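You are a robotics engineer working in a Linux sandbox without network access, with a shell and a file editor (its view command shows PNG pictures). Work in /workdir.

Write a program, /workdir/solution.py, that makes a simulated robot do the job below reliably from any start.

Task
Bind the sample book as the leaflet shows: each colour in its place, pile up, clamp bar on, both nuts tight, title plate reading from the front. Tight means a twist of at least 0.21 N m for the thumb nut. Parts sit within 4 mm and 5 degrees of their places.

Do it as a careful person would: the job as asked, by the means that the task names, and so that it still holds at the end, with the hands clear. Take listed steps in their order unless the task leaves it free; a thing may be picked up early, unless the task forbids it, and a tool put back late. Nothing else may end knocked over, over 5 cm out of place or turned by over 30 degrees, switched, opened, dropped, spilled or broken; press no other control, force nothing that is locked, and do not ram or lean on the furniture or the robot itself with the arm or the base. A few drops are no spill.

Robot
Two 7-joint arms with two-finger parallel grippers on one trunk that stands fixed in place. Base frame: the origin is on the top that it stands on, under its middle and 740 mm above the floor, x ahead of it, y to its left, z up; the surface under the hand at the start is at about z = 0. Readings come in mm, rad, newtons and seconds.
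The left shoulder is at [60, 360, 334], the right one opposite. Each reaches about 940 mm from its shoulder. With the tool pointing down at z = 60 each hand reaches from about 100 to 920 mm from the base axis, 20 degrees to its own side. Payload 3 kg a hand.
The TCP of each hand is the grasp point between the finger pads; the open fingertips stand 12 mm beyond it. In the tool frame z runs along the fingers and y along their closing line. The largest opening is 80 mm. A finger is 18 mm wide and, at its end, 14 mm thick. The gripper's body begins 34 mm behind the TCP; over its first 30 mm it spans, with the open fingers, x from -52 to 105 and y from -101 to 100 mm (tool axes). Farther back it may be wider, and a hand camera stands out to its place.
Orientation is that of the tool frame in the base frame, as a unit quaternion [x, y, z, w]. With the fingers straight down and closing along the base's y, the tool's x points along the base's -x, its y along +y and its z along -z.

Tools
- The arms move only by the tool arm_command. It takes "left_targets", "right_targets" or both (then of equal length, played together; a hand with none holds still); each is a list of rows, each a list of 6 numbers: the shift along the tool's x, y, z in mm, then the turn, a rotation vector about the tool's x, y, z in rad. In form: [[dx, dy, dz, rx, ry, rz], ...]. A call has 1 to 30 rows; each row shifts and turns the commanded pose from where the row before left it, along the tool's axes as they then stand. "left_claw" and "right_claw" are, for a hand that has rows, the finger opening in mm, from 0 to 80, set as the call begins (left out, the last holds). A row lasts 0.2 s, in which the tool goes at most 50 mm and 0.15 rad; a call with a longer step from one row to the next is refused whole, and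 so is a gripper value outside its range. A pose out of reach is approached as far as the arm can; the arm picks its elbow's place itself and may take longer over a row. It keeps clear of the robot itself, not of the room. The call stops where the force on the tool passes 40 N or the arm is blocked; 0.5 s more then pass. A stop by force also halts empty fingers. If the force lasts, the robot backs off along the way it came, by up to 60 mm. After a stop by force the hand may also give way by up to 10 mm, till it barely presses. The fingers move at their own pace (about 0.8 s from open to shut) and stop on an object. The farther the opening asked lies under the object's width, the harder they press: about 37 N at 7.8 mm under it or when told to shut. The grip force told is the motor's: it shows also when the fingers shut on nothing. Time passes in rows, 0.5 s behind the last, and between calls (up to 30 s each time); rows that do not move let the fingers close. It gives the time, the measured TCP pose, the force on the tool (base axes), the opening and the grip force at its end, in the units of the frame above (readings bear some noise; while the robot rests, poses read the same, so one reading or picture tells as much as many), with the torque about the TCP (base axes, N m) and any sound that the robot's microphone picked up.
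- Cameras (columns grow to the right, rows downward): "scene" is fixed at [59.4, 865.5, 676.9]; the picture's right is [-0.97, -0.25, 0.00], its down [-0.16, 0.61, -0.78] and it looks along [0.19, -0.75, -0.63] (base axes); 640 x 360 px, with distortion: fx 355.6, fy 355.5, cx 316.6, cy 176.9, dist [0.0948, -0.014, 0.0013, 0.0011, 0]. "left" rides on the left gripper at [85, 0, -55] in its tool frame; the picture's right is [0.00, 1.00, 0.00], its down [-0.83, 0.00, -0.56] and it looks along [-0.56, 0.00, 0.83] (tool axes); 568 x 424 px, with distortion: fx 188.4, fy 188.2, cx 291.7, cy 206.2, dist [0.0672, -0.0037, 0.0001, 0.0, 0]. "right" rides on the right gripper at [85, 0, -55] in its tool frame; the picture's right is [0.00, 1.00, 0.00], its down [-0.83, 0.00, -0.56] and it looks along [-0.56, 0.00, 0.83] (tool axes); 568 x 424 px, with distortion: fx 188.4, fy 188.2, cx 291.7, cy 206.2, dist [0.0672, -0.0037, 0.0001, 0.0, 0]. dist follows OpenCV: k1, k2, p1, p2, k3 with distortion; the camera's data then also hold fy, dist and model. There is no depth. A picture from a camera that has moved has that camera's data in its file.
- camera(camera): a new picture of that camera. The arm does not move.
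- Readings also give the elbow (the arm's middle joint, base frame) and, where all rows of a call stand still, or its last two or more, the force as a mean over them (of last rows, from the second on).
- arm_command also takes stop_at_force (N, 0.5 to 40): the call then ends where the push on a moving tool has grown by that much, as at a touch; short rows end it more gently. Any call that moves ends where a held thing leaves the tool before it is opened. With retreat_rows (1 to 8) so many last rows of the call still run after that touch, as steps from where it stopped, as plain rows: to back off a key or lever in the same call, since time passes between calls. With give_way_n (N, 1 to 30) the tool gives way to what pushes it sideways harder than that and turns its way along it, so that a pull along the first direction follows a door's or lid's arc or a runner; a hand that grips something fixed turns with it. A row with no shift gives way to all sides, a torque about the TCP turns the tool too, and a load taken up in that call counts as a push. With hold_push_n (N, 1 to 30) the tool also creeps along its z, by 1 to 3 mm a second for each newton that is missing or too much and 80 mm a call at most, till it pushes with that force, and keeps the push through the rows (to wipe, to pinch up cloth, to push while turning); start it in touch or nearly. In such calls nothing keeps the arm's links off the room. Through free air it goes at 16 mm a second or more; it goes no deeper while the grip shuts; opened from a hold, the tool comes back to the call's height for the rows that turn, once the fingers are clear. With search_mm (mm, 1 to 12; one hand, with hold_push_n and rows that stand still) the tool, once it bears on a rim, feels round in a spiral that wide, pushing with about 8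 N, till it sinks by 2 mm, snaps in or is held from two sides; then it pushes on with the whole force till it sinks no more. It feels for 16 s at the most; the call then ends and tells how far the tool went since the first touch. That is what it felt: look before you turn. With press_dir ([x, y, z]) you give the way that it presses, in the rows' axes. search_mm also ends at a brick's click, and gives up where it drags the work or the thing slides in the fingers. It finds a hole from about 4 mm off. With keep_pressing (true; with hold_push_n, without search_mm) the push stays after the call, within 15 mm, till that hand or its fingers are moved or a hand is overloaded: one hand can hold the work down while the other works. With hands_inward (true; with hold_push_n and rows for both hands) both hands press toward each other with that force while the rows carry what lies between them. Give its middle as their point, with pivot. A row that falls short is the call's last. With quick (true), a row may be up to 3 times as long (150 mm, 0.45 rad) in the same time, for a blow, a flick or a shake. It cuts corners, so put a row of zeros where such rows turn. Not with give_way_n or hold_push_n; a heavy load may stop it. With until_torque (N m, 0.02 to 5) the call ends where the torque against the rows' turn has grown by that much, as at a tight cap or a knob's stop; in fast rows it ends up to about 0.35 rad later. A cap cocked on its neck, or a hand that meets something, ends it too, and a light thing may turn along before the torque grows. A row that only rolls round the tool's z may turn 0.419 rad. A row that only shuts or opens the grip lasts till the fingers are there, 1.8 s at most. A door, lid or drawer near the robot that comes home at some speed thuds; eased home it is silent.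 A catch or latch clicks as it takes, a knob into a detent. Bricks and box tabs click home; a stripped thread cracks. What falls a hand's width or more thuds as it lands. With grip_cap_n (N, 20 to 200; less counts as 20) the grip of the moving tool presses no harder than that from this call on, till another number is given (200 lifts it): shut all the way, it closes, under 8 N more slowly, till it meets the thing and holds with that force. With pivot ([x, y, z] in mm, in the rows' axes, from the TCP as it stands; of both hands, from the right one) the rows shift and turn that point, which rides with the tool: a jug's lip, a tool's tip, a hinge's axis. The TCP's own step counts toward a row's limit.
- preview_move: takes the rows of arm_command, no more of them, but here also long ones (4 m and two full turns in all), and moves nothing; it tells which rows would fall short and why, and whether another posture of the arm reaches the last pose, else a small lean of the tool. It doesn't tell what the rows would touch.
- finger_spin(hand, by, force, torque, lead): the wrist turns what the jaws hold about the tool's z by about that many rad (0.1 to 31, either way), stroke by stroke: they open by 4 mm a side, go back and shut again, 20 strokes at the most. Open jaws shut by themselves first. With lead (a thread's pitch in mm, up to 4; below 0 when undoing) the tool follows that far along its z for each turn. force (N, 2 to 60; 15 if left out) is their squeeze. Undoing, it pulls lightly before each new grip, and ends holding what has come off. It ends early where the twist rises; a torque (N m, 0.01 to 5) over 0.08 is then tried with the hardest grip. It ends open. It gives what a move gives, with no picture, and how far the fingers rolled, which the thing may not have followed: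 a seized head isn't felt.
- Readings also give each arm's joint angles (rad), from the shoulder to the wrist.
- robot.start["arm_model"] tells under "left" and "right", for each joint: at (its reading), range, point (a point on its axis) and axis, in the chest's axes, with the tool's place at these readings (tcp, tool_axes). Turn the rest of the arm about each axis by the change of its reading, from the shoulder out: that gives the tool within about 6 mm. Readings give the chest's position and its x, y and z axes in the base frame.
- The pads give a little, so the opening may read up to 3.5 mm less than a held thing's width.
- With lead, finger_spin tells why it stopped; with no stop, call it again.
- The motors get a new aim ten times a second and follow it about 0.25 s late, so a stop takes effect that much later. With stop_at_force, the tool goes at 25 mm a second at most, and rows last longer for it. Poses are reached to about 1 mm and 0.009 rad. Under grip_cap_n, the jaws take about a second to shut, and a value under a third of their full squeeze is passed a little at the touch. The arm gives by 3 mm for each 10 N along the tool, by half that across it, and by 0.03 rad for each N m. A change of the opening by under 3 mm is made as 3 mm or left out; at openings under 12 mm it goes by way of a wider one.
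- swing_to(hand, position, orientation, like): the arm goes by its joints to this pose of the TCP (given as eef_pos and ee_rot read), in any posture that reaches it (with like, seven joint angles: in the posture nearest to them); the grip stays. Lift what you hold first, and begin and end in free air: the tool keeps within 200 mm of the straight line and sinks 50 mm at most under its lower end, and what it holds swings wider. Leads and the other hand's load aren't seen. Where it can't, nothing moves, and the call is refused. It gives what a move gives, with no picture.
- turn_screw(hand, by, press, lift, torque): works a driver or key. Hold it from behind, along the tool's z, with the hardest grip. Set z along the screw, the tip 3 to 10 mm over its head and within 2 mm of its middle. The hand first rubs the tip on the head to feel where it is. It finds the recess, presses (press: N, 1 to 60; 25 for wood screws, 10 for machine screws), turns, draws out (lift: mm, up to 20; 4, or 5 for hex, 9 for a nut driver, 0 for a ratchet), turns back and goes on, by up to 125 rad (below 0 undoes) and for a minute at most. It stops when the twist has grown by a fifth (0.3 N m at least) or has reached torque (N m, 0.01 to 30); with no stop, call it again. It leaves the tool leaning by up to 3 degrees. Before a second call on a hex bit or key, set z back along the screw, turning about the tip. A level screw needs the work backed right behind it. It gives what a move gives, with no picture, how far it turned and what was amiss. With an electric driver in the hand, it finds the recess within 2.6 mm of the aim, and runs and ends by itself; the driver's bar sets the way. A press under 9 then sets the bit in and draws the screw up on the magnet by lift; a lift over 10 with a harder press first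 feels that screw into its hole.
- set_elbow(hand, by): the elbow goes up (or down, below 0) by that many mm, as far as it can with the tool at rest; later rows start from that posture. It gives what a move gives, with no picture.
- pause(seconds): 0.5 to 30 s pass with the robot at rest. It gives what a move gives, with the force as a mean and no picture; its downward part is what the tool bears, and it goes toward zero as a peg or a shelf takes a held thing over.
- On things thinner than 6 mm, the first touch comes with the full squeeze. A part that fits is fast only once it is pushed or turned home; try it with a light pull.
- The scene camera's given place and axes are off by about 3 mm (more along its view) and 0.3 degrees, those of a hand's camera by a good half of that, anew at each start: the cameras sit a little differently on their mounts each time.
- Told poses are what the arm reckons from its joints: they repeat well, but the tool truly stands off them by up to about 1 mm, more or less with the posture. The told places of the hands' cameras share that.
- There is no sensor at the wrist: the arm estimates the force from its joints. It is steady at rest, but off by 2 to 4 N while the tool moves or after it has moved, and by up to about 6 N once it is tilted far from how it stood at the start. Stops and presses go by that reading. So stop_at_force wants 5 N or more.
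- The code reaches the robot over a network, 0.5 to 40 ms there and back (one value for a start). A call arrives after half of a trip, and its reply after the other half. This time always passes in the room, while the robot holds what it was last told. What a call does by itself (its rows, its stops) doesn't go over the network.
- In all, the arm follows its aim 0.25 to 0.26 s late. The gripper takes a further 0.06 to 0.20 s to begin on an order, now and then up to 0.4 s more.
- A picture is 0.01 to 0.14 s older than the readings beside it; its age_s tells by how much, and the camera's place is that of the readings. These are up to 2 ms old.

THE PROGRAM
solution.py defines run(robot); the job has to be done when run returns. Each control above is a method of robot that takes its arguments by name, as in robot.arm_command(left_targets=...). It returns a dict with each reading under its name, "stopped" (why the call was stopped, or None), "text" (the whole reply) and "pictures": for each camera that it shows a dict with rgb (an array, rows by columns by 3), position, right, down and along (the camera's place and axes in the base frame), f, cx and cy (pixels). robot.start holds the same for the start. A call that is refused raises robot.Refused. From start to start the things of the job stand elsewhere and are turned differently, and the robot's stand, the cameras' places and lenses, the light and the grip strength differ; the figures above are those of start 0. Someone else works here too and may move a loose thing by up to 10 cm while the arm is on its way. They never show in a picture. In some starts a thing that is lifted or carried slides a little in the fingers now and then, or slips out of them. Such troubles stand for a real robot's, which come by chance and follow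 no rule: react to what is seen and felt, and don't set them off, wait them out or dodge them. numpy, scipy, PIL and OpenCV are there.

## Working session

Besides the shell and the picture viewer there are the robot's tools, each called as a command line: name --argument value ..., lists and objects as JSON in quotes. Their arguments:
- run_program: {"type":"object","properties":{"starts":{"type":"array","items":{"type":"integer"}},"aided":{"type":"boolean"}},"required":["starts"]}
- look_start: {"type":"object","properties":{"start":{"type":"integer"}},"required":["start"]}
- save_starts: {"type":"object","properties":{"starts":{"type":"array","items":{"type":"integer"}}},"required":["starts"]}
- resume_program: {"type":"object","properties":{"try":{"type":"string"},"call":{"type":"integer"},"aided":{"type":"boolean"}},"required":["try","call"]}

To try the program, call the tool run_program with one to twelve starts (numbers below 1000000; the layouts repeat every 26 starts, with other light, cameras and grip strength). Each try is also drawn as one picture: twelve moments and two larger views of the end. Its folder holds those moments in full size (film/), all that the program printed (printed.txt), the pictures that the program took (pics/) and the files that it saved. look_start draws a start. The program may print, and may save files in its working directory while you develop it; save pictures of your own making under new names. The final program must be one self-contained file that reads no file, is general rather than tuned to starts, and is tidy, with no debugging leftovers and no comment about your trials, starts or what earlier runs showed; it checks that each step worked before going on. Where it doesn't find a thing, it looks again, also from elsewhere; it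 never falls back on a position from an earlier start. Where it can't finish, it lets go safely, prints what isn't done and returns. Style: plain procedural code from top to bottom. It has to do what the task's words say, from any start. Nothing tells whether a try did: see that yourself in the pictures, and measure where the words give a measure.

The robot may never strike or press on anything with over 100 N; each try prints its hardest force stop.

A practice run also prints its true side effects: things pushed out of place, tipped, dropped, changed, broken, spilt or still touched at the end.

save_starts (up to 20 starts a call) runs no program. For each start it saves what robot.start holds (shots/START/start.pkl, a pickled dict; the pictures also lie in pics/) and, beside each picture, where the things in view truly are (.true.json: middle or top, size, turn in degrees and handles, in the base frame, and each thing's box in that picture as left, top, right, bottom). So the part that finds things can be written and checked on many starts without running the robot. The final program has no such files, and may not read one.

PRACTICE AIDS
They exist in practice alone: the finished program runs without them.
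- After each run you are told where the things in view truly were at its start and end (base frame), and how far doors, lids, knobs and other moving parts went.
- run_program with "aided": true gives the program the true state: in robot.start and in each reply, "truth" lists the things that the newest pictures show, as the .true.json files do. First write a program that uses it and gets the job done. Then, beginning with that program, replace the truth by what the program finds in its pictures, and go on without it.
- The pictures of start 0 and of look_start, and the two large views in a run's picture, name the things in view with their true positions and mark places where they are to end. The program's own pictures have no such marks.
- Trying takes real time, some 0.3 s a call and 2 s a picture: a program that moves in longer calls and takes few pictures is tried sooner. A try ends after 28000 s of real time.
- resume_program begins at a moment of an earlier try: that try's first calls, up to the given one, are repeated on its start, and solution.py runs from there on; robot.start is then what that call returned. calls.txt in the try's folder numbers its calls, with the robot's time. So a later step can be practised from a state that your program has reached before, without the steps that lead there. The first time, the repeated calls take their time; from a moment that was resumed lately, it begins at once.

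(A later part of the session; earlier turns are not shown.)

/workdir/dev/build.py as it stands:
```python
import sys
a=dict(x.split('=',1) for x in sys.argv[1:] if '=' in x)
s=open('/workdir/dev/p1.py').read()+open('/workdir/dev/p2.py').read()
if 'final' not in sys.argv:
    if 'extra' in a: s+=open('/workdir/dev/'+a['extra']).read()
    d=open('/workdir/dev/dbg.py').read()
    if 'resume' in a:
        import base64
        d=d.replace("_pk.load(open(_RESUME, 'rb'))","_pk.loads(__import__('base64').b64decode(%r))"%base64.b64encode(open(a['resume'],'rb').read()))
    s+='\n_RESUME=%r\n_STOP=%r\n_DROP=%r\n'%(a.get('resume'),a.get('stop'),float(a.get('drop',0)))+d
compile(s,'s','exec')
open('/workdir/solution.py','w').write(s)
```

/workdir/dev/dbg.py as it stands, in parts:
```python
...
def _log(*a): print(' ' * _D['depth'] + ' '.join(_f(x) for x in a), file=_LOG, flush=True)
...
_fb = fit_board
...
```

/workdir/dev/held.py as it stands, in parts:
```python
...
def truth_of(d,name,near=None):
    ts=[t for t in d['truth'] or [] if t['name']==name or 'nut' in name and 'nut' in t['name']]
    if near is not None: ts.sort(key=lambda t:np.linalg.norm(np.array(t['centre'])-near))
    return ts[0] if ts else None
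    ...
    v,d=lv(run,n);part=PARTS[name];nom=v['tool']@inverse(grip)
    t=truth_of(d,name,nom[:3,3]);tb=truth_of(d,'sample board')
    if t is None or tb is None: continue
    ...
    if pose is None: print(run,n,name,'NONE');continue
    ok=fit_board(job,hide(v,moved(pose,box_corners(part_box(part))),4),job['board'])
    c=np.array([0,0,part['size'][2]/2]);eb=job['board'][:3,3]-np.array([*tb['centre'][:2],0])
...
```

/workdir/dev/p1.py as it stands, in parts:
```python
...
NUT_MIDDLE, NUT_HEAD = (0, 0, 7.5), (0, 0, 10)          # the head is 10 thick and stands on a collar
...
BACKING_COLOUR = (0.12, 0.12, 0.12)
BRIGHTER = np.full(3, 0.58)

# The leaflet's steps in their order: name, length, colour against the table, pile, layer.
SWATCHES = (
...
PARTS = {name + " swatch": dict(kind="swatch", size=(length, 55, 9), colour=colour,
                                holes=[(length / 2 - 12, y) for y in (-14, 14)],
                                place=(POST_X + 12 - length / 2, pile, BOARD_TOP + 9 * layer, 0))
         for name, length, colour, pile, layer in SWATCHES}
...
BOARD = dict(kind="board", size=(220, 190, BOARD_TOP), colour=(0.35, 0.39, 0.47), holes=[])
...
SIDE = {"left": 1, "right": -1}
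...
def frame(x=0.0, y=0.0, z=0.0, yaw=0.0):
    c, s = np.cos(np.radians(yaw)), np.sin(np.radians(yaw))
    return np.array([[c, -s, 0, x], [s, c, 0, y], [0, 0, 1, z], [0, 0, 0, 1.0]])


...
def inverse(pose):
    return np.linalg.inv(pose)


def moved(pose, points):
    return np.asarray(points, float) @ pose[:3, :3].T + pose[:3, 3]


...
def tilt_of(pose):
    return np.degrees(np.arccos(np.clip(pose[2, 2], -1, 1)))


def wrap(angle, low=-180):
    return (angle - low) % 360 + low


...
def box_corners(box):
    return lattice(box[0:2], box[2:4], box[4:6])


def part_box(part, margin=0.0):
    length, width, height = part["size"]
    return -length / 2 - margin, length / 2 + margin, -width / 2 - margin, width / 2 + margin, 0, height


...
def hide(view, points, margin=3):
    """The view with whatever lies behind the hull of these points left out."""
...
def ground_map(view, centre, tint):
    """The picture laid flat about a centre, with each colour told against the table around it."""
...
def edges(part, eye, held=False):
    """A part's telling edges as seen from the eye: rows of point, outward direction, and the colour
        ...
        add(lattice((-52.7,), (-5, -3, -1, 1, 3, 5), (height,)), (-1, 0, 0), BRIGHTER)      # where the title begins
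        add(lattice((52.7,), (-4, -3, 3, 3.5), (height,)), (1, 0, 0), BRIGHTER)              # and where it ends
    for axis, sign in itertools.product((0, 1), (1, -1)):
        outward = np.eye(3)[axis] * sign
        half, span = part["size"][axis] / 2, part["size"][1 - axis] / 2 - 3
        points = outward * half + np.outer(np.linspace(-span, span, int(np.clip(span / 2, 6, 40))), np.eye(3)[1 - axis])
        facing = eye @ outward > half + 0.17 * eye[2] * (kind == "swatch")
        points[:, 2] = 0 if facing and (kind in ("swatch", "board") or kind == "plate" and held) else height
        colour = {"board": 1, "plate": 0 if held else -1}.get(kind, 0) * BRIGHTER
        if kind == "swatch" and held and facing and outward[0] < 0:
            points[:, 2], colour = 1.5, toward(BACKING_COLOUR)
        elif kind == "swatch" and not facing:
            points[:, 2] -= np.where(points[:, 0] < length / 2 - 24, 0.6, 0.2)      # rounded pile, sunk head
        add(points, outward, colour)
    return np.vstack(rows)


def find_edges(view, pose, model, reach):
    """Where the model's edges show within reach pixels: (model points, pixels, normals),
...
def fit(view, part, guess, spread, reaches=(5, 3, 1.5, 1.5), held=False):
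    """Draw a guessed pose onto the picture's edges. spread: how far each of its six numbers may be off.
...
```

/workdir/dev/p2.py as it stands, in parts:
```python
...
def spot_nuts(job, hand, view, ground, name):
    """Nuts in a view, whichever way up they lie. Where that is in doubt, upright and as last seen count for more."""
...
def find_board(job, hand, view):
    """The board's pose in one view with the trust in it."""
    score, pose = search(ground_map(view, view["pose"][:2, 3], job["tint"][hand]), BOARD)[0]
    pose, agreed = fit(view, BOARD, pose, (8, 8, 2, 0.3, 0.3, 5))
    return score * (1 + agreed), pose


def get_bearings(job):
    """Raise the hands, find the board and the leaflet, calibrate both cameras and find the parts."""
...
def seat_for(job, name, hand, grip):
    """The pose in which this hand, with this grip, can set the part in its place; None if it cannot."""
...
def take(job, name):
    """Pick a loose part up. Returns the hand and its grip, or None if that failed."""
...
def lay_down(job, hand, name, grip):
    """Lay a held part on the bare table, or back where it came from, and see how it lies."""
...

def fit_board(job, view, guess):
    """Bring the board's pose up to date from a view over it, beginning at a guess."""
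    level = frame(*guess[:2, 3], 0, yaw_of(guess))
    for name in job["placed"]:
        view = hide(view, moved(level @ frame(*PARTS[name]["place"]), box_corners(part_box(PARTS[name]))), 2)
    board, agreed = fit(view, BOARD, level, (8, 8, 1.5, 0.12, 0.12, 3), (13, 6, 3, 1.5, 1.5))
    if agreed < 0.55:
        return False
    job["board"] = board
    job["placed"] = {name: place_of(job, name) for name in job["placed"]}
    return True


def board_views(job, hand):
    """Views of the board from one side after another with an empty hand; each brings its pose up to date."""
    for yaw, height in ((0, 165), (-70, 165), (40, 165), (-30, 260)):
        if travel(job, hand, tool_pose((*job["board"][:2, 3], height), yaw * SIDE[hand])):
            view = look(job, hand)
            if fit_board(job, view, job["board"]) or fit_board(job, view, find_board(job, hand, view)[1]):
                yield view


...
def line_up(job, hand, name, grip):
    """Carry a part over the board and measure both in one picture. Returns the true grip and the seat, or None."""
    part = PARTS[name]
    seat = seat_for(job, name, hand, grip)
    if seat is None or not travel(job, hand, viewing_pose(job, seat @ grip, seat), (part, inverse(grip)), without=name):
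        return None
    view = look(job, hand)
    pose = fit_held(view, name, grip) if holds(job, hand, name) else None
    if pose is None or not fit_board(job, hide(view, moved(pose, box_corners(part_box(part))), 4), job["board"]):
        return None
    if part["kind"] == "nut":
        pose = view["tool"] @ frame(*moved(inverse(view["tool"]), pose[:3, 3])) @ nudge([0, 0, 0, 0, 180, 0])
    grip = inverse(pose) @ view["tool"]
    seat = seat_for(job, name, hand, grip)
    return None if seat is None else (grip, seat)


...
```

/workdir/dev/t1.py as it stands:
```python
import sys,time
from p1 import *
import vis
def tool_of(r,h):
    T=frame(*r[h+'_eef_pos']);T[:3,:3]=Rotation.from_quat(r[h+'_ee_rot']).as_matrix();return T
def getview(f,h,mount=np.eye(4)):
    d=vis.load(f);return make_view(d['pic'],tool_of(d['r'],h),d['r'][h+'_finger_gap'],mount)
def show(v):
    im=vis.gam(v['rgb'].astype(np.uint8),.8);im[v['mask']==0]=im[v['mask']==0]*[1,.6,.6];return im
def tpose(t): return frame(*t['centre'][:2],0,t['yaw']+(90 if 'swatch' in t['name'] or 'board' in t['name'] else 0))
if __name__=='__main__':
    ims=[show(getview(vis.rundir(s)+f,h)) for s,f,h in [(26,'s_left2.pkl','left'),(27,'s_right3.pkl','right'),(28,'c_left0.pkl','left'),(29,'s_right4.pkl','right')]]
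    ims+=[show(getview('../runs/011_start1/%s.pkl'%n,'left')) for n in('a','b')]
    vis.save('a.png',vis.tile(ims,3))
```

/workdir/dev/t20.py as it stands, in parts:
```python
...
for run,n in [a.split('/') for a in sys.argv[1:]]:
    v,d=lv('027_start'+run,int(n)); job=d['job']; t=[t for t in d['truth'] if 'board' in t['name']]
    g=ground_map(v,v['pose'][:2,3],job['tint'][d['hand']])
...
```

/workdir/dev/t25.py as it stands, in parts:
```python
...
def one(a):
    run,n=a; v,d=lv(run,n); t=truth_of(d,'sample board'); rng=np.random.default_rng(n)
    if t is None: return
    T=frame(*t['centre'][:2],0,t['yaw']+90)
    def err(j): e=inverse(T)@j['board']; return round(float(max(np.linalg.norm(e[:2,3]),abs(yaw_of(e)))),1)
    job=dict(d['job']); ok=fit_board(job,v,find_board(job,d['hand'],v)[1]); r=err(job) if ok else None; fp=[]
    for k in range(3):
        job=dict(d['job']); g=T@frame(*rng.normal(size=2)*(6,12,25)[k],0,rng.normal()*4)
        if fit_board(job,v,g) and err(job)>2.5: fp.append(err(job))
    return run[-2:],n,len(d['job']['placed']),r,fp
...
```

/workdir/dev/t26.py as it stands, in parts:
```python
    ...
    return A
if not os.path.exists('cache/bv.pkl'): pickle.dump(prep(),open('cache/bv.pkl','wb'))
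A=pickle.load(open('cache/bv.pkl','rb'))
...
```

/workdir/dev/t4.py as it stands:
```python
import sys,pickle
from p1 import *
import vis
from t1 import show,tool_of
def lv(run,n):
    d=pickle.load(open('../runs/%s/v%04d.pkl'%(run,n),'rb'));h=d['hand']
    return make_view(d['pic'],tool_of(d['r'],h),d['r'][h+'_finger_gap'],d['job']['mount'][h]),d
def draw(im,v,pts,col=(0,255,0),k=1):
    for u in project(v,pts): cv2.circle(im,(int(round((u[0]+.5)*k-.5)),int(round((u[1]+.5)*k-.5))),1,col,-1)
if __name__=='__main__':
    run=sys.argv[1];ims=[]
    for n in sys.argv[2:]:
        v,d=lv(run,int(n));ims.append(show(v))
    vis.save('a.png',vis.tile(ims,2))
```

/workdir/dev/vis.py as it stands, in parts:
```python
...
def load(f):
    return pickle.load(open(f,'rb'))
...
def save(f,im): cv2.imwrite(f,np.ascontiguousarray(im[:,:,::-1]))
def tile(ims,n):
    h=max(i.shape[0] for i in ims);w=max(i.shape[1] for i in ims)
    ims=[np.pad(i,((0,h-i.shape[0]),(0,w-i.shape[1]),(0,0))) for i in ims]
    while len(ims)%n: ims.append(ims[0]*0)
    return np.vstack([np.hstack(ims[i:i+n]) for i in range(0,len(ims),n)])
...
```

```bash
cd /workdir/dev; export OMP_NUM_THREADS=1; sed -i 's/{"board": 1, "plate"/{"board": 0.3, "plate"/' p1.py; sed -i 's/(8, 8, 1.5, 0.12, 0.12, 3), (13, 6, 3, 1.5, 1.5))/(5, 5, 1.5, 0.12, 0.12, 3))/' p2.py; cat > t27.py <<'EOF'
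from held import *
A={(a[0][-2:],a[1]):a for a in pickle.load(open('cache/bv.pkl','rb'))}; ims=[]
for x in sys.argv[1:]:
    run,n,h=A[x.split('/')[0],int(x.split('/')[1])]; v,d=lv(run,n); t=truth_of(d,'sample board'); v=hide(v,h,4)
    T=frame(*t['centre'][:2],0,t['yaw']+90)
    for name in d['job']['placed']: v=hide(v,moved(T@frame(*PARTS[name]['place']),box_corners(part_box(PARTS[name]))),2)
    m=edges(BOARD,moved(inverse(T),v['pose'][:3,3])); f,good,vis_=find_edges(v,T,m,5); k=2
    im=cv2.resize((d['pic']['rgb']*(0.7+0.3*v['mask'][...,None])).astype(np.uint8),None,fx=k,fy=k,interpolation=cv2.INTER_CUBIC)
    draw(im,v,moved(T,m[vis_,:3]),k=k)
    for u in f[1]: cv2.circle(im,tuple(np.round((u+.5)*k-.5).astype(int)),1,(255,0,0),-1)
    ims.append(im[:700,160:1000])
vis.save('a.png',vis.tile(ims,2))
EOF
python3 t27.py 75/523 80/490
```

```text
(no output)
```

View /workdir/dev/a.png

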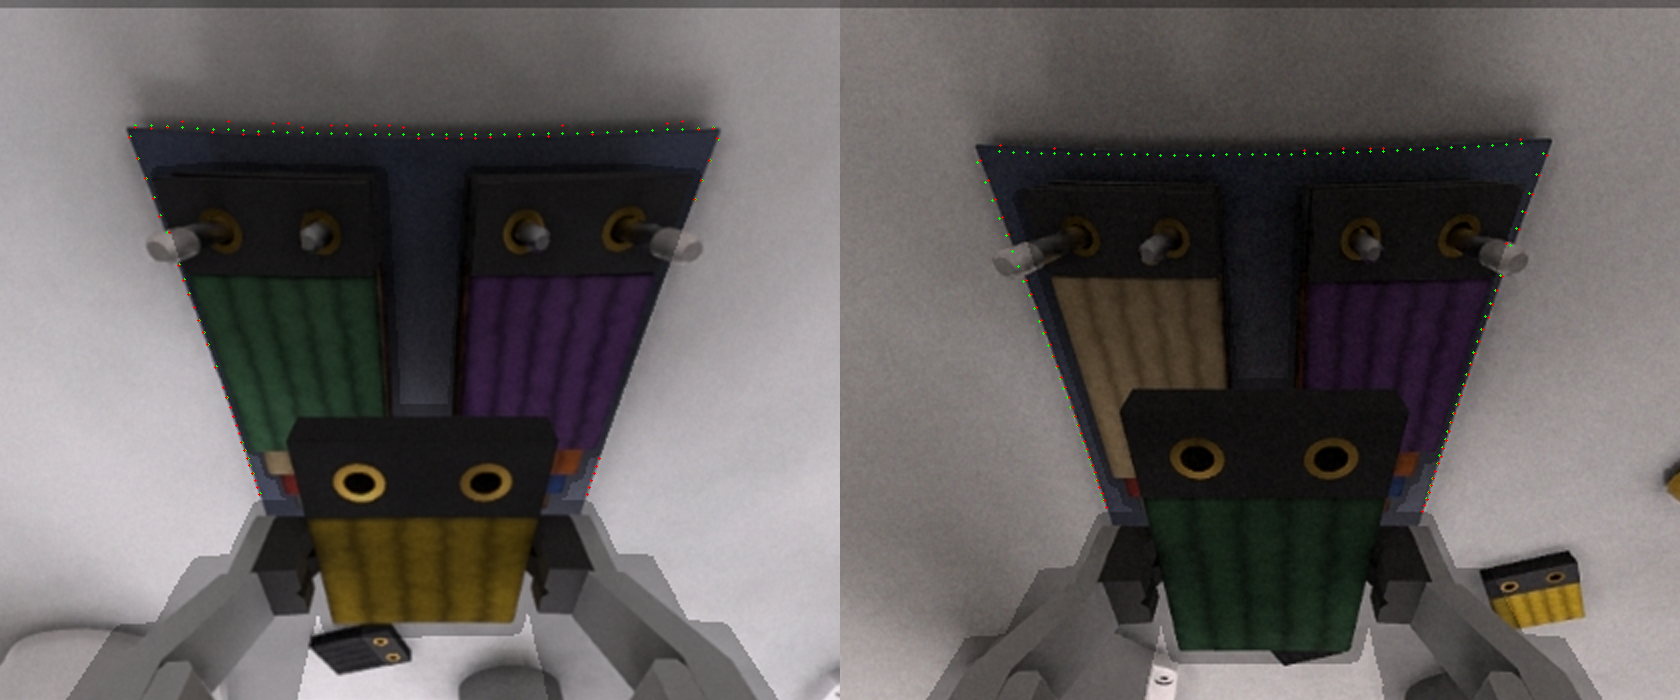

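```bash
cd /workdir/dev; export OMP_NUM_THREADS=1; python3 - <<'EOF'
s=open('p1.py').read()
a='''colour = {"board": 0.3, "plate": 0 if held else -1}.get(kind, 0) * BRIGHTER'''
assert a in s
s=s.replace(a,'''colour = {"board": OFF_BOARD, "plate": BRIGHTER * (held - 1)}.get(kind, 0)''').replace('''BRIGHTER = np.full(3, 0.58)
''','''BRIGHTER = np.full(3, 0.58)
OFF_BOARD = (0.5, 0.15, -0.2)                           # brighter and less blue
''')
open('p1.py','w').write(s)
s=open('t26.py').read()
s=s.replace('''exec(re.sub(r'"board": [\\d.]+,','"board": %s,'%k,src),vars(p1)); exec(fb.replace('(13, 6, 3, 1.5, 1.5)',repr(reach))''','''p1.OFF_BOARD=k; exec(fb.replace('0.12, 3))','0.12, 3), %r)'%(reach,))''')
open('t26.py','w').write(s)
EOF
time python3 t26.py "[(k,(5,3,1.5,1.5),.55) for k in ((.25,.25,.25),(.5,.15,-.2),(.7,.1,-.5),(.5,.3,-.1))]"
```

```text
held False 68
((0.25, 0.25, 0.25), (5, 3, 1.5, 1.5), 0.55) x 0.05+-0.60  | none 0 >2.2: 0 >5: 0 | none 13 >2.2: 2 >5: 1 | none 42 >2.2: 3 >5: 3 []
((0.5, 0.15, -0.2), (5, 3, 1.5, 1.5), 0.55) x 0.06+-0.60  | none 0 >2.2: 0 >5: 0 | none 3 >2.2: 1 >5: 0 | none 37 >2.2: 0 >5: 0 []
((0.7, 0.1, -0.5), (5, 3, 1.5, 1.5), 0.55) x 0.05+-0.61  | none 0 >2.2: 0 >5: 0 | none 1 >2.2: 1 >5: 1 | none 33 >2.2: 0 >5: 0 []
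((0.5, 0.3, -0.1), (5, 3, 1.5, 1.5), 0.55) x 0.06+-0.60  | none 0 >2.2: 0 >5: 0 | none 11 >2.2: 2 >5: 1 | none 38 >2.2: 3 >5: 3 []
held True 196
((0.25, 0.25, 0.25), (5, 3, 1.5, 1.5), 0.55) x 0.21+-0.75  | none 4 >2.2: 1 >5: 0 | none 76 >2.2: 10 >5: 1 | none 151 >2.2: 11 >5: 8 ['75/523']
((0.5, 0.15, -0.2), (5, 3, 1.5, 1.5), 0.55) x 0.11+-0.71  | none 6 >2.2: 0 >5: 0 | none 79 >2.2: 4 >5: 1 | none 143 >2.2: 9 >5: 8 []
((0.7, 0.1, -0.5), (5, 3, 1.5, 1.5), 0.55) x 0.02+-0.68  | none 6 >2.2: 1 >5: 0 | none 76 >2.2: 3 >5: 2 | none 138 >2.2: 7 >5: 6 ['67/264']
((0.5, 0.3, -0.1), (5, 3, 1.5, 1.5), 0.55) x 0.16+-0.71  | none 4 >2.2: 1 >5: 0 | none 75 >2.2: 9 >5: 2 | none 151 >2.2: 9 >5: 8 ['74/308']
real	0m55.817s
user	1m46.243s
sys	0m0.705s
```

```bash
cd /workdir/dev; export OMP_NUM_THREADS=1; sed -i 's/^OFF_BOARD = (0.5, 0.15, -0.2) /OFF_BOARD = (0.6, 0.15, -0.3) /' p1.py; python3 t25.py | cut -c1-900; cat t2.py | head -30; (time python3 t2.py) 2>&1 | tail -32 | cut -c1-170
```

```text
64 [('57', 657, 11, 1.1, [9.9]), ('57', 787, 12, 0.8, [10.0]), ('58', 316, 6, None, []), ('58', 401, 9, None, [7.3]), ('58', 586, 11, 1.0, [10.0]), ('61', 196, 3, None, []), ('61', 336, 6, 10.3, []), ('61', 508, 9, 0.8, [10.3]), ('63', 341, 9, 0.9, [8.0]), ('67', 398, 10, 0.6, [9.6]), ('68', 279, 6, 0.9, [11.0]), ('69', 1019, 11, 0.7, [9.9]), ('73', 875, 12, 0.9, [10.9, 10.9]), ('75', 384, 3, None, []), ('75', 407, 4, None, []), ('75', 441, 5, 0.9, [9.9]), ('75', 873, 11, 0.8, [9.5]), ('75', 876, 11, 1.3, [7.9]), ('75', 1071, 11, 1.7, [9.8]), ('75', 1074, 11, None, [7.1]), ('77', 422, 7, 0.6, [10.8])]
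[(1.74, 2.0, 0.42), (1.8, 1.0, 0.66), (1.84, 5.0, 0.62), (1.82, 3.0, 0.47), (1.83, 2.0, 0.46), (1.76, 3.0, 0.53), (1.77, 2.0, 0.75), (1.8, 1.0, 0.48), (1.78, 5.0, 0.69), (1.81, 2.0, 0.65), (1.75, 5.0, 0.43), (1.79, 2.0, 0.48), (1.77, 2.0, 0.55), (1.8, 2.0, 0.69), (1.81, 1.0, 0.68), (1.78, 0.0, 0.59), (1.79, 1.0, 0.77), (1.76, 3.0, 0.66), (1.78, 2.0, 0.63), (1.85, 2.0, 0.67), (1.85, 3.0, 0.47), (1.81, 2.0, 0.68), (1.76, 2.0, 0.57), (1.82, 2.0, 0.63), (1.75, 3.0, 0.7), (1.8, 4.0, 0.61)]
from t1 import *
import pickle
def run(s):
    D=vis.rundir(s);T=vis.truth(s);t0=time.time();out=[]
    V={h:[getview(D+f's_{h}{i}.pkl',h) for i in range(5)] for h in SIDE}
    tint={h:table_tint(V[h]) for h in SIDE}
    best=(0,None)
    for h in SIDE:
        for v in V[h][3:]:
            g=ground_map(v,v['pose'][:2,3],tint[h]);sc,P=search(g,BOARD)[0]
            if sc>best[0]: best=(sc,P)
    tb=tpose(T['sample board']);B=best[1]
    out.append('board %.2f %s'%(best[0],np.round([*(B-tb)[:2,3],yaw_of(B)],0)))
    M={}
    for h in SIDE:
        M[h],P=calibrate([getview(D+f'c_{h}{i}.pkl',h) for i in range(3)],B)
        out.append('%s %s'%(h[0],np.round([*(P-tb)[:2,3],yaw_of(P),tilt_of(P)],1)))
    V={h:[getview(D+f's_{h}{i}.pkl',h,M[h]) for i in range(5)] for h in SIDE}
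    C=[getview(D+f'c_{h}{i}.pkl',h,M[h]) for i in range(3) for h in SIDE]
    F=find_leaflet(V['left']+V['right']+C,P)
    out.append('leaf %s'%(None if F is None else np.round(F[:2,3]-T['leaflet']['centre'][:2]+[96.5,0],0)))
    pickle.dump((M,tint,P,F),open(f'cache/{s}.pkl','wb'))
    return '%d %s %.1fs'%(s,' '.join(out),time.time()-t0)
if __name__=='__main__':
    import os,multiprocessing as mp;os.makedirs('cache',exist_ok=True)
    for r in mp.Pool(2).imap(run,range(26,52)): print(r,flush=True)
26 board 0.90 [ 3.  3. -0.] l [-0.5  0.1 -0.1  0. ] r [-0.1 -0.1  0.1  0.1] leaf [-1. -0.] 1.2s
27 board 0.92 [ 4.  3. -0.] l [ 0.9 -0.1 -0.2  0.1] r [ 0.6 -0.   0.   0.1] leaf [ 0. -2.] 1.4s
28 board 0.93 [ 1.  3. -0.] l [ 0.2  0.1 -0.1  0. ] r [0.9 0.4 0.3 0.1] leaf [0. 0.] 1.3s
29 board 0.94 [-2.  1.  0.] l [-0.3 -0.6 -0.1  0.1] r [ 1.  -0.  -0.4  0.1] leaf [ 3. -2.] 1.4s
30 board 0.95 [-0.  3. -0.] l [-0.2  0.4 -0.1  0.1] r [-0.6  0.1  0.   0.1] leaf [1. 0.] 1.4s
31 board 0.89 [ 5. -1. -0.] l [0.5 0.1 0.1 0.1] r [ 0.1  0.6 -0.1  0.1] leaf [ 3. -1.] 1.3s
32 board 0.93 [-0.  3. -0.] l [ 0.3 -1.1 -0.1  0. ] r [ 1.5  0.1 -0.1  0.2] leaf [ 1. -2.] 1.3s
33 board 0.93 [0. 2. 0.] l [1.  0.6 0.1 0.1] r [0.  0.8 0.  0.1] leaf [2. 1.] 1.3s
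34 board 0.92 [-1.  4.  0.] l [ 0.4 -0.7  0.1  0. ] r [ 1.1 -0.2 -0.2  0.1] leaf [ 3. -2.] 1.3s
35 board 0.93 [-0. -0. -1.] l [0.5 0.5 0.1 0.1] r [-0.4  0.8  0.2  0.2] leaf [1. 1.] 1.4s
36 board 0.91 [-4.  1. -0.] l [-0.6  1.2  0.2  0. ] r [-0.6  0.3 -0.1  0.1] leaf [1. 0.] 1.3s
37 board 0.91 [3. 3. 0.] l [ 0.1  0.1 -0.   0.2] r [ 0.5  0.5 -0.   0.1] leaf [2. 0.] 1.4s
38 board 0.91 [ 2. -2.  1.] l [ 0.3 -0.3 -0.1  0.2] r [-0.2 -0.9 -0.   0. ] leaf [ 1. -1.] 1.5s
39 board 0.94 [ 0.  2. -0.] l [-0.3 -0.1  0.1  0.1] r [-0.   0.1 -0.2  0. ] leaf [-1. -2.] 1.1s
40 board 0.93 [ 1. -1.  1.] l [ 0.4 -0.4 -0.3  0.2] r [0.5 0.4 0.3 0.1] leaf [2. 0.] 1.1s
41 board 0.93 [0. 1. 0.] l [ 0.4 -0.5  0.   0.1] r [ 1.2 -0.8 -0.2  0.1] leaf [ 1. -1.] 1.3s
42 board 0.93 [-1. -1. -0.] l [-0.5 -0.2  0.1  0.1] r [ 0.7 -0.1  0.   0. ] leaf [ 0. -0.] 1.4s
43 board 0.91 [ 2.  3. -0.] l [ 0.8 -0.3  0.   0.1] r [ 0.9  0.4 -0.1  0.1] leaf [ 2. -1.] 1.5s
44 board 0.91 [ 1.  4. -1.] l [-0.3  0.4  0.1  0.1] r [-0.1 -0.6 -0.1  0.1] leaf [ 1. -1.] 1.2s
45 board 0.94 [ 3.  1. -0.] l [ 1.1  0.4 -0.1  0. ] r [0.5 0.8 0.  0. ] leaf [3. 1.] 1.2s
46 board 0.94 [-1. -4. -1.] l [-0.5 -0.4 -0.1  0.1] r [-0.3 -0.5 -0.   0.1] leaf [-1. -1.] 1.4s
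47 board 0.92 [1. 4. 0.] l [-0.6 -0.3  0.1  0.1] r [0.4 0.1 0.1 0.1] leaf [-0. -2.] 1.1s
48 board 0.90 [3. 0. 0.] l [-0.1  0.  -0.1  0.1] r [ 0.8  0.3 -0.2  0.1] leaf [ 0. -2.] 1.5s
49 board 0.95 [-2.  2.  1.] l [-0.5  0.2  0.1  0.1] r [-0.4 -0.   0.   0.1] leaf [ 1. -1.] 1.3s
50 board 0.91 [0. 2. 0.] l [0.1 0.5 0.  0.1] r [ 0.4 -0.   0.   0.1] leaf [-0. -0.] 1.3s
51 board 0.92 [ 0.  4. -1.] l [ 0.3 -0.2  0.   0.1] r [ 0.4 -0.4 -0.4  0.1] leaf [-0. -2.] 1.3s

real	0m17.757s
user	0m32.056s
sys	0m1.847s
```

```bash
cd /workdir/dev; export OMP_NUM_THREADS=1; python3 t3.py | cut -c1-400
```

```text
26  30s; 27  27s; 28  19s; 29  22s; 30  31s; 31  28s; 32  24s; 33  23s; 34  21s; 35  22s; 36  22s; 37  25s; 38  21s; 39  27s; 40  24s; 41  25s; 42  23s; 43  24s; 44  22s; 45  25s; 46  24s; 47  24s; 48  22s; 49  33s; 50  34s; 51  34s
brown swatch   med 1.77 worst [1.5  1.54 1.55] false 0 []
grey swatch    med 1.76 worst [1.29 1.56 1.59] false 0 []
blue swatch    med 1.78 worst [1.49 1.67 1.7 ] false 0 []
red swatch     med 1.79 worst [1.56 1.59 1.59] false 0 []
orange swatch  med 1.71 worst [1.52 1.53 1.55] false 0 []
beige swatch   med 1.70 worst [1.55 1.57 1.58] false 0 []
purple swatch  med 1.76 worst [1.41 1.65 1.66] false 0 []
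green swatch   med 1.82 worst [1.59 1.66 1.73] false 0 []
yellow swatch  med 1.78 worst [1.66 1.66 1.69] false 0 []
black swatch   med 1.77 worst [1.44 1.68 1.68] false 0 []
clamp bar      med 1.99 worst [1.91 1.97 1.98] false 0 []
first nut      med 2.00 worst [1.75 1.79 1.88] false 0 []
second nut     med 2.00 worst [1.75 1.79 1.88] false 0 []
title plate    med 1.62 worst [1.29 1.3  1.33] false 0 []
```

```bash
cd /workdir/dev; export OMP_NUM_THREADS=1; cat > t28.py <<'EOF'
from held import *
ims=[]
for x in sys.argv[1:]:
    v0,d=lv('027_start'+x.split('/')[0],int(x.split('/')[1])); t=truth_of(d,'sample board'); T=frame(*t['centre'][:2],0,t['yaw']+90); o=[]; worst=None
    for dx,dy in [(0,0),(10,0),(-10,0),(0,10),(0,-10)]:
        v=v0; g=T@frame(dx,dy)
        for name in d['job']['placed']: v=hide(v,moved(g@frame(*PARTS[name]['place']),box_corners(part_box(PARTS[name]))),2)
        p,a=fit(v,BOARD,g,(5,5,1.5,.12,.12,3)); e=(inverse(T)@p)[:3,3]; o.append('%s %.2f'%(e.round(0),a))
        if worst is None or np.linalg.norm(e)>5 and a>0.5: worst=v,p
    s,p=find_board(d['job'],d['hand'],v0); print(x,*o,'search',round(s,2),(inverse(T)@p)[:3,3].round(0))
    v,p=worst; m=edges(BOARD,moved(inverse(p),v['pose'][:3,3])); f,good,vis_=find_edges(v,p,m,1.5); k=2
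    im=cv2.resize((d['pic']['rgb']*(0.7+0.3*v['mask'][...,None])).astype(np.uint8),None,fx=k,fy=k,interpolation=cv2.INTER_CUBIC)
    draw(im,v,moved(p,m[vis_,:3]),k=k)
    for u in f[1]: cv2.circle(im,tuple(np.round((u+.5)*k-.5).astype(int)),1,(255,0,0),-1)
    ims.append(im[100:620,280:880])
vis.save('a.png',vis.tile(ims,3))
EOF
python3 t28.py 73/875 61/336 75/384
```

```text
73/875 [ 1. -1. -0.] 1.00 [11. -1. -0.] 0.57 [-10.  -1.  -0.] 0.00 [ 1. 10.  0.] 0.00 [  1. -10.  -1.] 0.00 search 1.16 [ 1. -1. -0.]
61/336 [0. 1. 0.] 1.00 [10.  1. -0.] 0.54 [-10.   1.  -0.] 0.00 [0. 8. 0.] 0.01 [  0. -10.   0.] 0.00 search 0.97 [10.  1. -0.]
75/384 [1. 1. 0.] 1.00 [11.  1. -0.] 0.52 [-10.   1.  -0.] 0.00 [1. 6. 0.] 0.01 [  1. -10.   0.] 0.00 search 1.09 [8. 1. 0.]
```

View /workdir/dev/a.png

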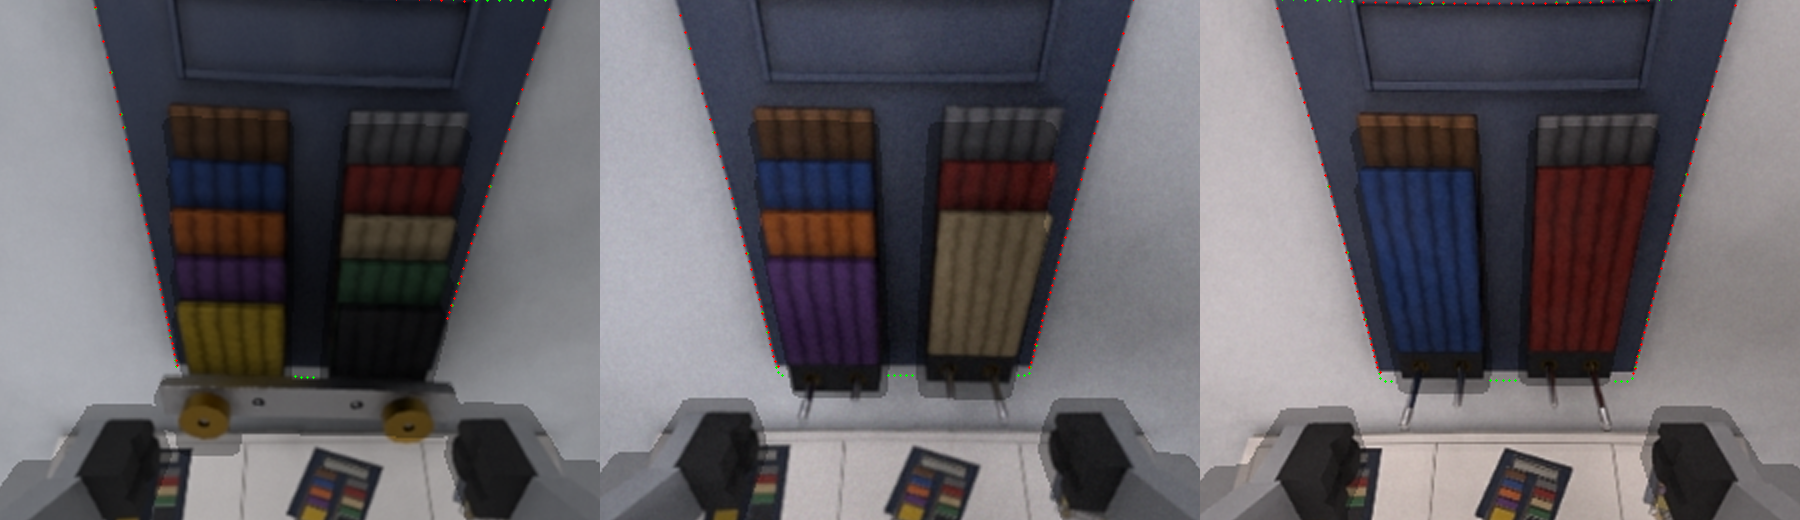

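```bash
cd /workdir/dev; export OMP_NUM_THREADS=1; python3 - <<'EOF'
def rep(a,b):
    global s
    assert s.count(a)==1,(s.count(a),a)
    s=s.replace(a,b)
s=open('p2.py').read()
rep('''def fit_board(job, view, guess):
    """Bring the board's pose up to date from a view over it, beginning at a guess."""''','''def fit_board(job, view, guess, least):
    """Bring the board's pose up to date from a view over it and a guess, if at least this share of its edges agrees."""''')
rep('''    if agreed < 0.55:
        return False
    job["board"] = board''','''    if agreed < least:
        return False
    job["board"] = board''')
rep('''            if fit_board(job, view, job["board"]) or fit_board(job, view, find_board(job, hand, view)[1]):
''','''            found = find_board(job, hand, view)[1]
            if any(fit_board(job, view, guess, 0.7) for guess in (job["board"], found, found @ frame(-8), found @ frame(8))):
''')
rep('4), job["board"]):','4), job["board"], 0.55):')
open('p2.py','w').write(s)
s=open('dbg.py').read()
rep('''def fit_board(job, view, guess):
    r = _fb(job, view, guess)''','''def fit_board(job, view, guess, least):
    r = _fb(job, view, guess, least)''')
open('dbg.py','w').write(s)
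s=open('held.py').read()
rep("4),job['board'])","4),job['board'],0.55)")
open('held.py','w').write(s)
s=open('t25.py').read()
rep("ok=fit_board(job,v,find_board(job,d['hand'],v)[1]);","f=find_board(job,d['hand'],v)[1]; ok=any(fit_board(job,v,f@frame(x),.7) for x in (0,-8,8));")
rep("fit_board(job,v,g) and","fit_board(job,v,g,.7) and")
open('t25.py','w').write(s)
EOF
python3 t25.py | head -1
cat > x5.py <<'EOF'


# dev: turn a nut over on purpose, then let the program right it
_spot0 = spot
def spot(job, hand, view, names, centre=None):
    if not job.get("x"): return _spot0(job, hand, view, names, centre)
    ground = ground_map(view, centre if centre is not None else view["pose"][:3, 3], job["tint"][hand])
    return [f for f in spot_nuts(job, hand, view, ground, "first nut") if all(np.linalg.norm((f[2] - p)[:2, 3]) > 50 for n, p in job["loose"].items() if "swatch" in n)]
_tl = tilt_left
def run(robot):
    global tilt_left
    job = dict(robot=robot, reading=robot.start, mount={hand: np.eye(4) for hand in SIDE}, tint={},
               board=None, leaflet=None, table=None, loose={}, placed={}, faults=[], deadline=1e9)
    get_bearings(job); job["x"] = 1
    name = "first nut"
    def upset(grip):
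        lean = wrap(np.degrees(np.arctan2(grip[2, 0], -grip[2, 2])), -170)
        t = max((abs(wrap(l - lean)), wrap(l - lean)) for l in (-26, 47))[1]
        return t
    for rnd in range(2):
        # upset: cost prefers the most tilt
        for k in range(4):
            if tilt_of(job["loose"][name]) > 170: break
            tilt_left = lambda g: 200 - abs(upset(g))
            _sf = seat_for; globals()["seat_for"] = lambda *a: None
            taken = take(job, name); globals()["seat_for"] = _sf
            if taken:
                tilt_left = upset; _log("UPSET", upset(taken[1])); lay_down(job, taken[0], name, taken[1])
        tilt_left = _tl
        if rnd == 1:
            p = job["loose"][name]; job["loose"][name] = frame(*moved(p, NUT_MIDDLE)[:2]); _log("FORGET")
            _fn = fit_nut; globals()["fit_nut"] = lambda *a: [(s + 0.3 * (i == 0 and job["x"] == 1), q) for i, (s, q) in enumerate(_fn(*a))]
            _ud = upside_down
            def ud(*a):
                job["x"] = 2; return _ud(*a)
            globals()["upside_down"] = ud
        for k in range(7):
            taken = take(job, name)
            if not taken: continue
            if seat_for(job, name, *taken) is not None:
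                _log("RIGHTED"); lay_down(job, taken[0], name, taken[1]); break
            _log("LEFT", tilt_left(taken[1])); lay_down(job, taken[0], name, taken[1])
EOF
cd ..; python3 dev/build.py extra=x5.py
```

```text
64 [('75', 1071, 11, 1.7, [9.8]), ('75', 1074, 11, None, [])]
```

run_program --starts '[0,1,3,4]' --aided true

```text
start 0: the program ran to its end; ended at 431 s after 354 calls; force stops 0; side effects: none; picture: runs/029_start0/film.png
truly, at the start (base frame, mm): grey swatch middle [432.0, -229.0, 5.0], turned 3.0 degrees; brown swatch middle [429.0, 148.0, 5.0], turned -90.0 degrees; red swatch middle [396.0, 499.0, 5.0], turned -98.0 degrees; blue swatch middle [340.0, -309.0, 5.0], turned -175.0 degrees; beige swatch middle [554.0, -339.0, 5.0], turned -152.0 degrees; orange swatch middle [467.0, 328.0, 5.0], turned -89.0 degrees; black swatch middle [440.0, 241.0, 5.0], turned -71.0 degrees; yellow swatch middle [221.0, -203.0, 5.0], turned -34.0 degrees; clamp bar middle [348.0, 398.0, 5.0], turned -6.0 degrees; title plate middle [365.0, -505.0, 7.0], turned 125.0 degrees; thumb nut middle [304.0, 232.0, 8.0], turned 94.0 degrees; thumb nut middle [225.0, -293.0, 8.0], turned 59.0 degrees; leaflet middle [629.0, -15.0, 133.0], turned -90.0 degrees; sample board middle [340.0, -15.0, 39.0], turned -90.0 degrees
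truly, at the end (base frame, mm): red swatch middle [396.0, 499.0, 5.0], turned -98.0 degrees; beige swatch middle [554.0, -339.0, 5.0], turned -152.0 degrees; orange swatch middle [467.0, 328.0, 5.0], turned -89.0 degrees; purple swatch middle [109.0, 46.0, 5.0], turned -36.0 degrees; black swatch middle [440.0, 241.0, 5.0], turned -71.0 degrees; clamp bar middle [348.0, 398.0, 5.0], turned -6.0 degrees; title plate middle [365.0, -505.0, 7.0], turned 125.0 degrees; thumb nut middle [560.0, 439.0, 8.0], turned -7.0 degrees
truly, parts that move: kit box inner wall turns from 90 (shut) to 0 (open) degrees: -0 at the start, -0 to -0 on the way, -0 at the end

start 1: the program ran to its end; ended at 439 s after 319 calls; force stops 1, the hardest at 40 N; side effects: none; picture: runs/029_start1/film.png
truly, at the start (base frame, mm): grey swatch middle [436.0, -66.0, 5.0], turned -88.0 degrees; brown swatch middle [395.0, 247.0, 5.0], turned -85.0 degrees; red swatch middle [423.0, 333.0, 5.0], turned -94.0 degrees; blue swatch middle [391.0, -211.0, 5.0], turned -86.0 degrees; beige swatch middle [557.0, -241.0, 5.0], turned 16.0 degrees; orange swatch middle [591.0, 460.0, 5.0], turned -47.0 degrees; green swatch middle [274.0, -78.0, 5.0], turned -112.0 degrees; purple swatch middle [179.0, 238.0, 5.0], turned -6.0 degrees; black swatch middle [137.0, 121.0, 5.0], turned 17.0 degrees; yellow swatch middle [150.0, -157.0, 5.0], turned 118.0 degrees; clamp bar middle [385.0, 560.0, 5.0], turned -89.0 degrees; title plate middle [398.0, -356.0, 7.0], turned -50.0 degrees; thumb nut middle [311.0, 373.0, 8.0], turned 156.0 degrees; thumb nut middle [307.0, -309.0, 8.0], turned 15.0 degrees; leaflet middle [629.0, 85.0, 133.0], turned -90.0 degrees; sample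 board middle [340.0, 85.0, 39.0], turned -90.0 degrees
truly, at the end (base frame, mm): grey swatch middle [436.0, -66.0, 5.0], turned -88.0 degrees; brown swatch middle [395.0, 247.0, 5.0], turned -85.0 degrees; red swatch middle [423.0, 333.0, 5.0], turned -94.0 degrees; blue swatch middle [391.0, -211.0, 5.0], turned -86.0 degrees; beige swatch middle [557.0, -241.0, 5.0], turned 16.0 degrees; orange swatch middle [591.0, 460.0, 5.0], turned -47.0 degrees; green swatch middle [274.0, -78.0, 5.0], turned -112.0 degrees; purple swatch middle [179.0, 238.0, 5.0], turned -6.0 degrees; black swatch middle [137.0, 121.0, 5.0], turned 17.0 degrees; yellow swatch middle [150.0, -157.0, 5.0], turned 118.0 degrees; clamp bar middle [385.0, 560.0, 5.0], turned -89.0 degrees; title plate middle [398.0, -356.0, 7.0], turned -50.0 degrees; thumb nut middle [311.0, 373.0, 8.0], turned 156.0 degrees; thumb nut middle [530.0, -385.0, 8.0], turned -140.0 degrees; green packet middle [220.0, 898.0, 9.0], turned -93.0 degrees; pink tin middle [310.0, 898.0, 9.0], turned -90.0 degrees
truly, parts that move: kit box inner wall turns from 90 (shut) to 0 (open) degrees: -0 at the start, -0 to -0 on the way, -0 at the end

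start 3: the program ran to its end; ended at 368 s after 257 calls; force stops 1, the hardest at 40 N; side effects: none; picture: runs/029_start3/film.png
truly, at the start (base frame, mm): grey swatch middle [432.0, -171.0, 5.0], turned -82.0 degrees; brown swatch middle [417.0, 129.0, 5.0], turned -90.0 degrees; red swatch middle [427.0, 224.0, 5.0], turned -70.0 degrees; blue swatch middle [429.0, -356.0, 5.0], turned 4.0 degrees; beige swatch middle [202.0, -447.0, 5.0], turned -116.0 degrees; orange swatch middle [420.0, 414.0, 5.0], turned 31.0 degrees; green swatch middle [129.0, -65.0, 5.0], turned -113.0 degrees; purple swatch middle [152.0, 192.0, 5.0], turned -115.0 degrees; black swatch middle [271.0, 143.0, 5.0], turned -53.0 degrees; yellow swatch middle [250.0, -211.0, 5.0], turned 93.0 degrees; clamp bar middle [270.0, 419.0, 5.0], turned -140.0 degrees; title plate middle [372.0, -464.0, 7.0], turned 176.0 degrees; thumb nut middle [242.0, 308.0, 8.0], turned 144.0 degrees; thumb nut middle [286.0, -304.0, 8.0], turned 116.0 degrees; leaflet middle [629.0, -15.0, 133.0], turned -90.0 degrees; sample board middle [340.0, -15.0, 39.0], turned -90.0 degrees
truly, at the end (base frame, mm): grey swatch middle [432.0, -171.0, 5.0], turned -82.0 degrees; brown swatch middle [417.0, 129.0, 5.0], turned -90.0 degrees; red swatch middle [427.0, 224.0, 5.0], turned -70.0 degrees; blue swatch middle [429.0, -356.0, 5.0], turned 4.0 degrees; beige swatch middle [202.0, -447.0, 5.0], turned -116.0 degrees; orange swatch middle [420.0, 414.0, 5.0], turned 31.0 degrees; green swatch middle [129.0, -65.0, 5.0], turned -113.0 degrees; purple swatch middle [152.0, 192.0, 5.0], turned -115.0 degrees; black swatch middle [271.0, 143.0, 5.0], turned -53.0 degrees;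 yellow swatch middle [250.0, -211.0, 5.0], turned 93.0 degrees; clamp bar middle [270.0, 419.0, 5.0], turned -140.0 degrees; title plate middle [372.0, -464.0, 7.0], turned 176.0 degrees; thumb nut middle [242.0, 308.0, 8.0], turned 144.0 degrees; thumb nut middle [559.0, -439.0, 8.0], turned -37.0 degrees; green packet middle [220.0, 798.0, 9.0], turned -93.0 degrees; pink tin middle [310.0, 798.0, 9.0], turned -90.0 degrees

start 4: the program ran to its end; ended at 461 s after 309 calls; force stops 0; side effects: none; picture: runs/029_start4/film.png
truly, at the start (base frame, mm): grey swatch middle [370.0, -178.0, 5.0], turned -82.0 degrees; brown swatch middle [415.0, 146.0, 5.0], turned -87.0 degrees; red swatch middle [510.0, 256.0, 5.0], turned -91.0 degrees; blue swatch middle [426.0, -272.0, 5.0], turned -89.0 degrees; beige swatch middle [259.0, -493.0, 5.0], turned -79.0 degrees; orange swatch middle [481.0, 391.0, 5.0], turned -167.0 degrees; green swatch middle [47.0, -184.0, 5.0], turned 69.0 degrees; purple swatch middle [368.0, 391.0, 5.0], turned -164.0 degrees; black swatch middle [163.0, 164.0, 5.0], turned 28.0 degrees; yellow swatch middle [472.0, -417.0, 5.0], turned 20.0 degrees; clamp bar middle [428.0, 490.0, 5.0], turned -179.0 degrees; title plate middle [432.0, -535.0, 7.0], turned -121.0 degrees; thumb nut middle [280.0, -270.0, 8.0], turned -21.0 degrees; leaflet middle [629.0, -15.0, 133.0], turned -90.0 degrees; sample board middle [340.0, -15.0, 39.0], turned -90.0 degrees
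truly, at the end (base frame, mm): grey swatch middle [370.0, -178.0, 5.0], turned -82.0 degrees; brown swatch middle [415.0, 146.0, 5.0], turned -87.0 degrees; red swatch middle [510.0, 256.0, 5.0], turned -91.0 degrees; blue swatch middle [426.0, -272.0, 5.0], turned -89.0 degrees; beige swatch middle [259.0, -493.0, 5.0], turned -79.0 degrees; orange swatch middle [481.0, 391.0, 5.0], turned -167.0 degrees; green swatch middle [47.0, -184.0, 5.0], turned 69.0 degrees; purple swatch middle [368.0, 391.0, 5.0], turned -164.0 degrees; black swatch middle [163.0, 164.0, 5.0], turned 28.0 degrees; yellow swatch middle [472.0, -417.0, 5.0], turned 20.0 degrees; clamp bar middle [428.0, 490.0, 5.0], turned -179.0 degrees; title plate middle [432.0, -535.0, 7.0], turned -121.0 degrees; thumb nut middle [233.0, 281.0, 8.0], turned 97.0 degrees; thumb nut middle [582.0, -499.0, 8.0], turned -136.0 degrees
```

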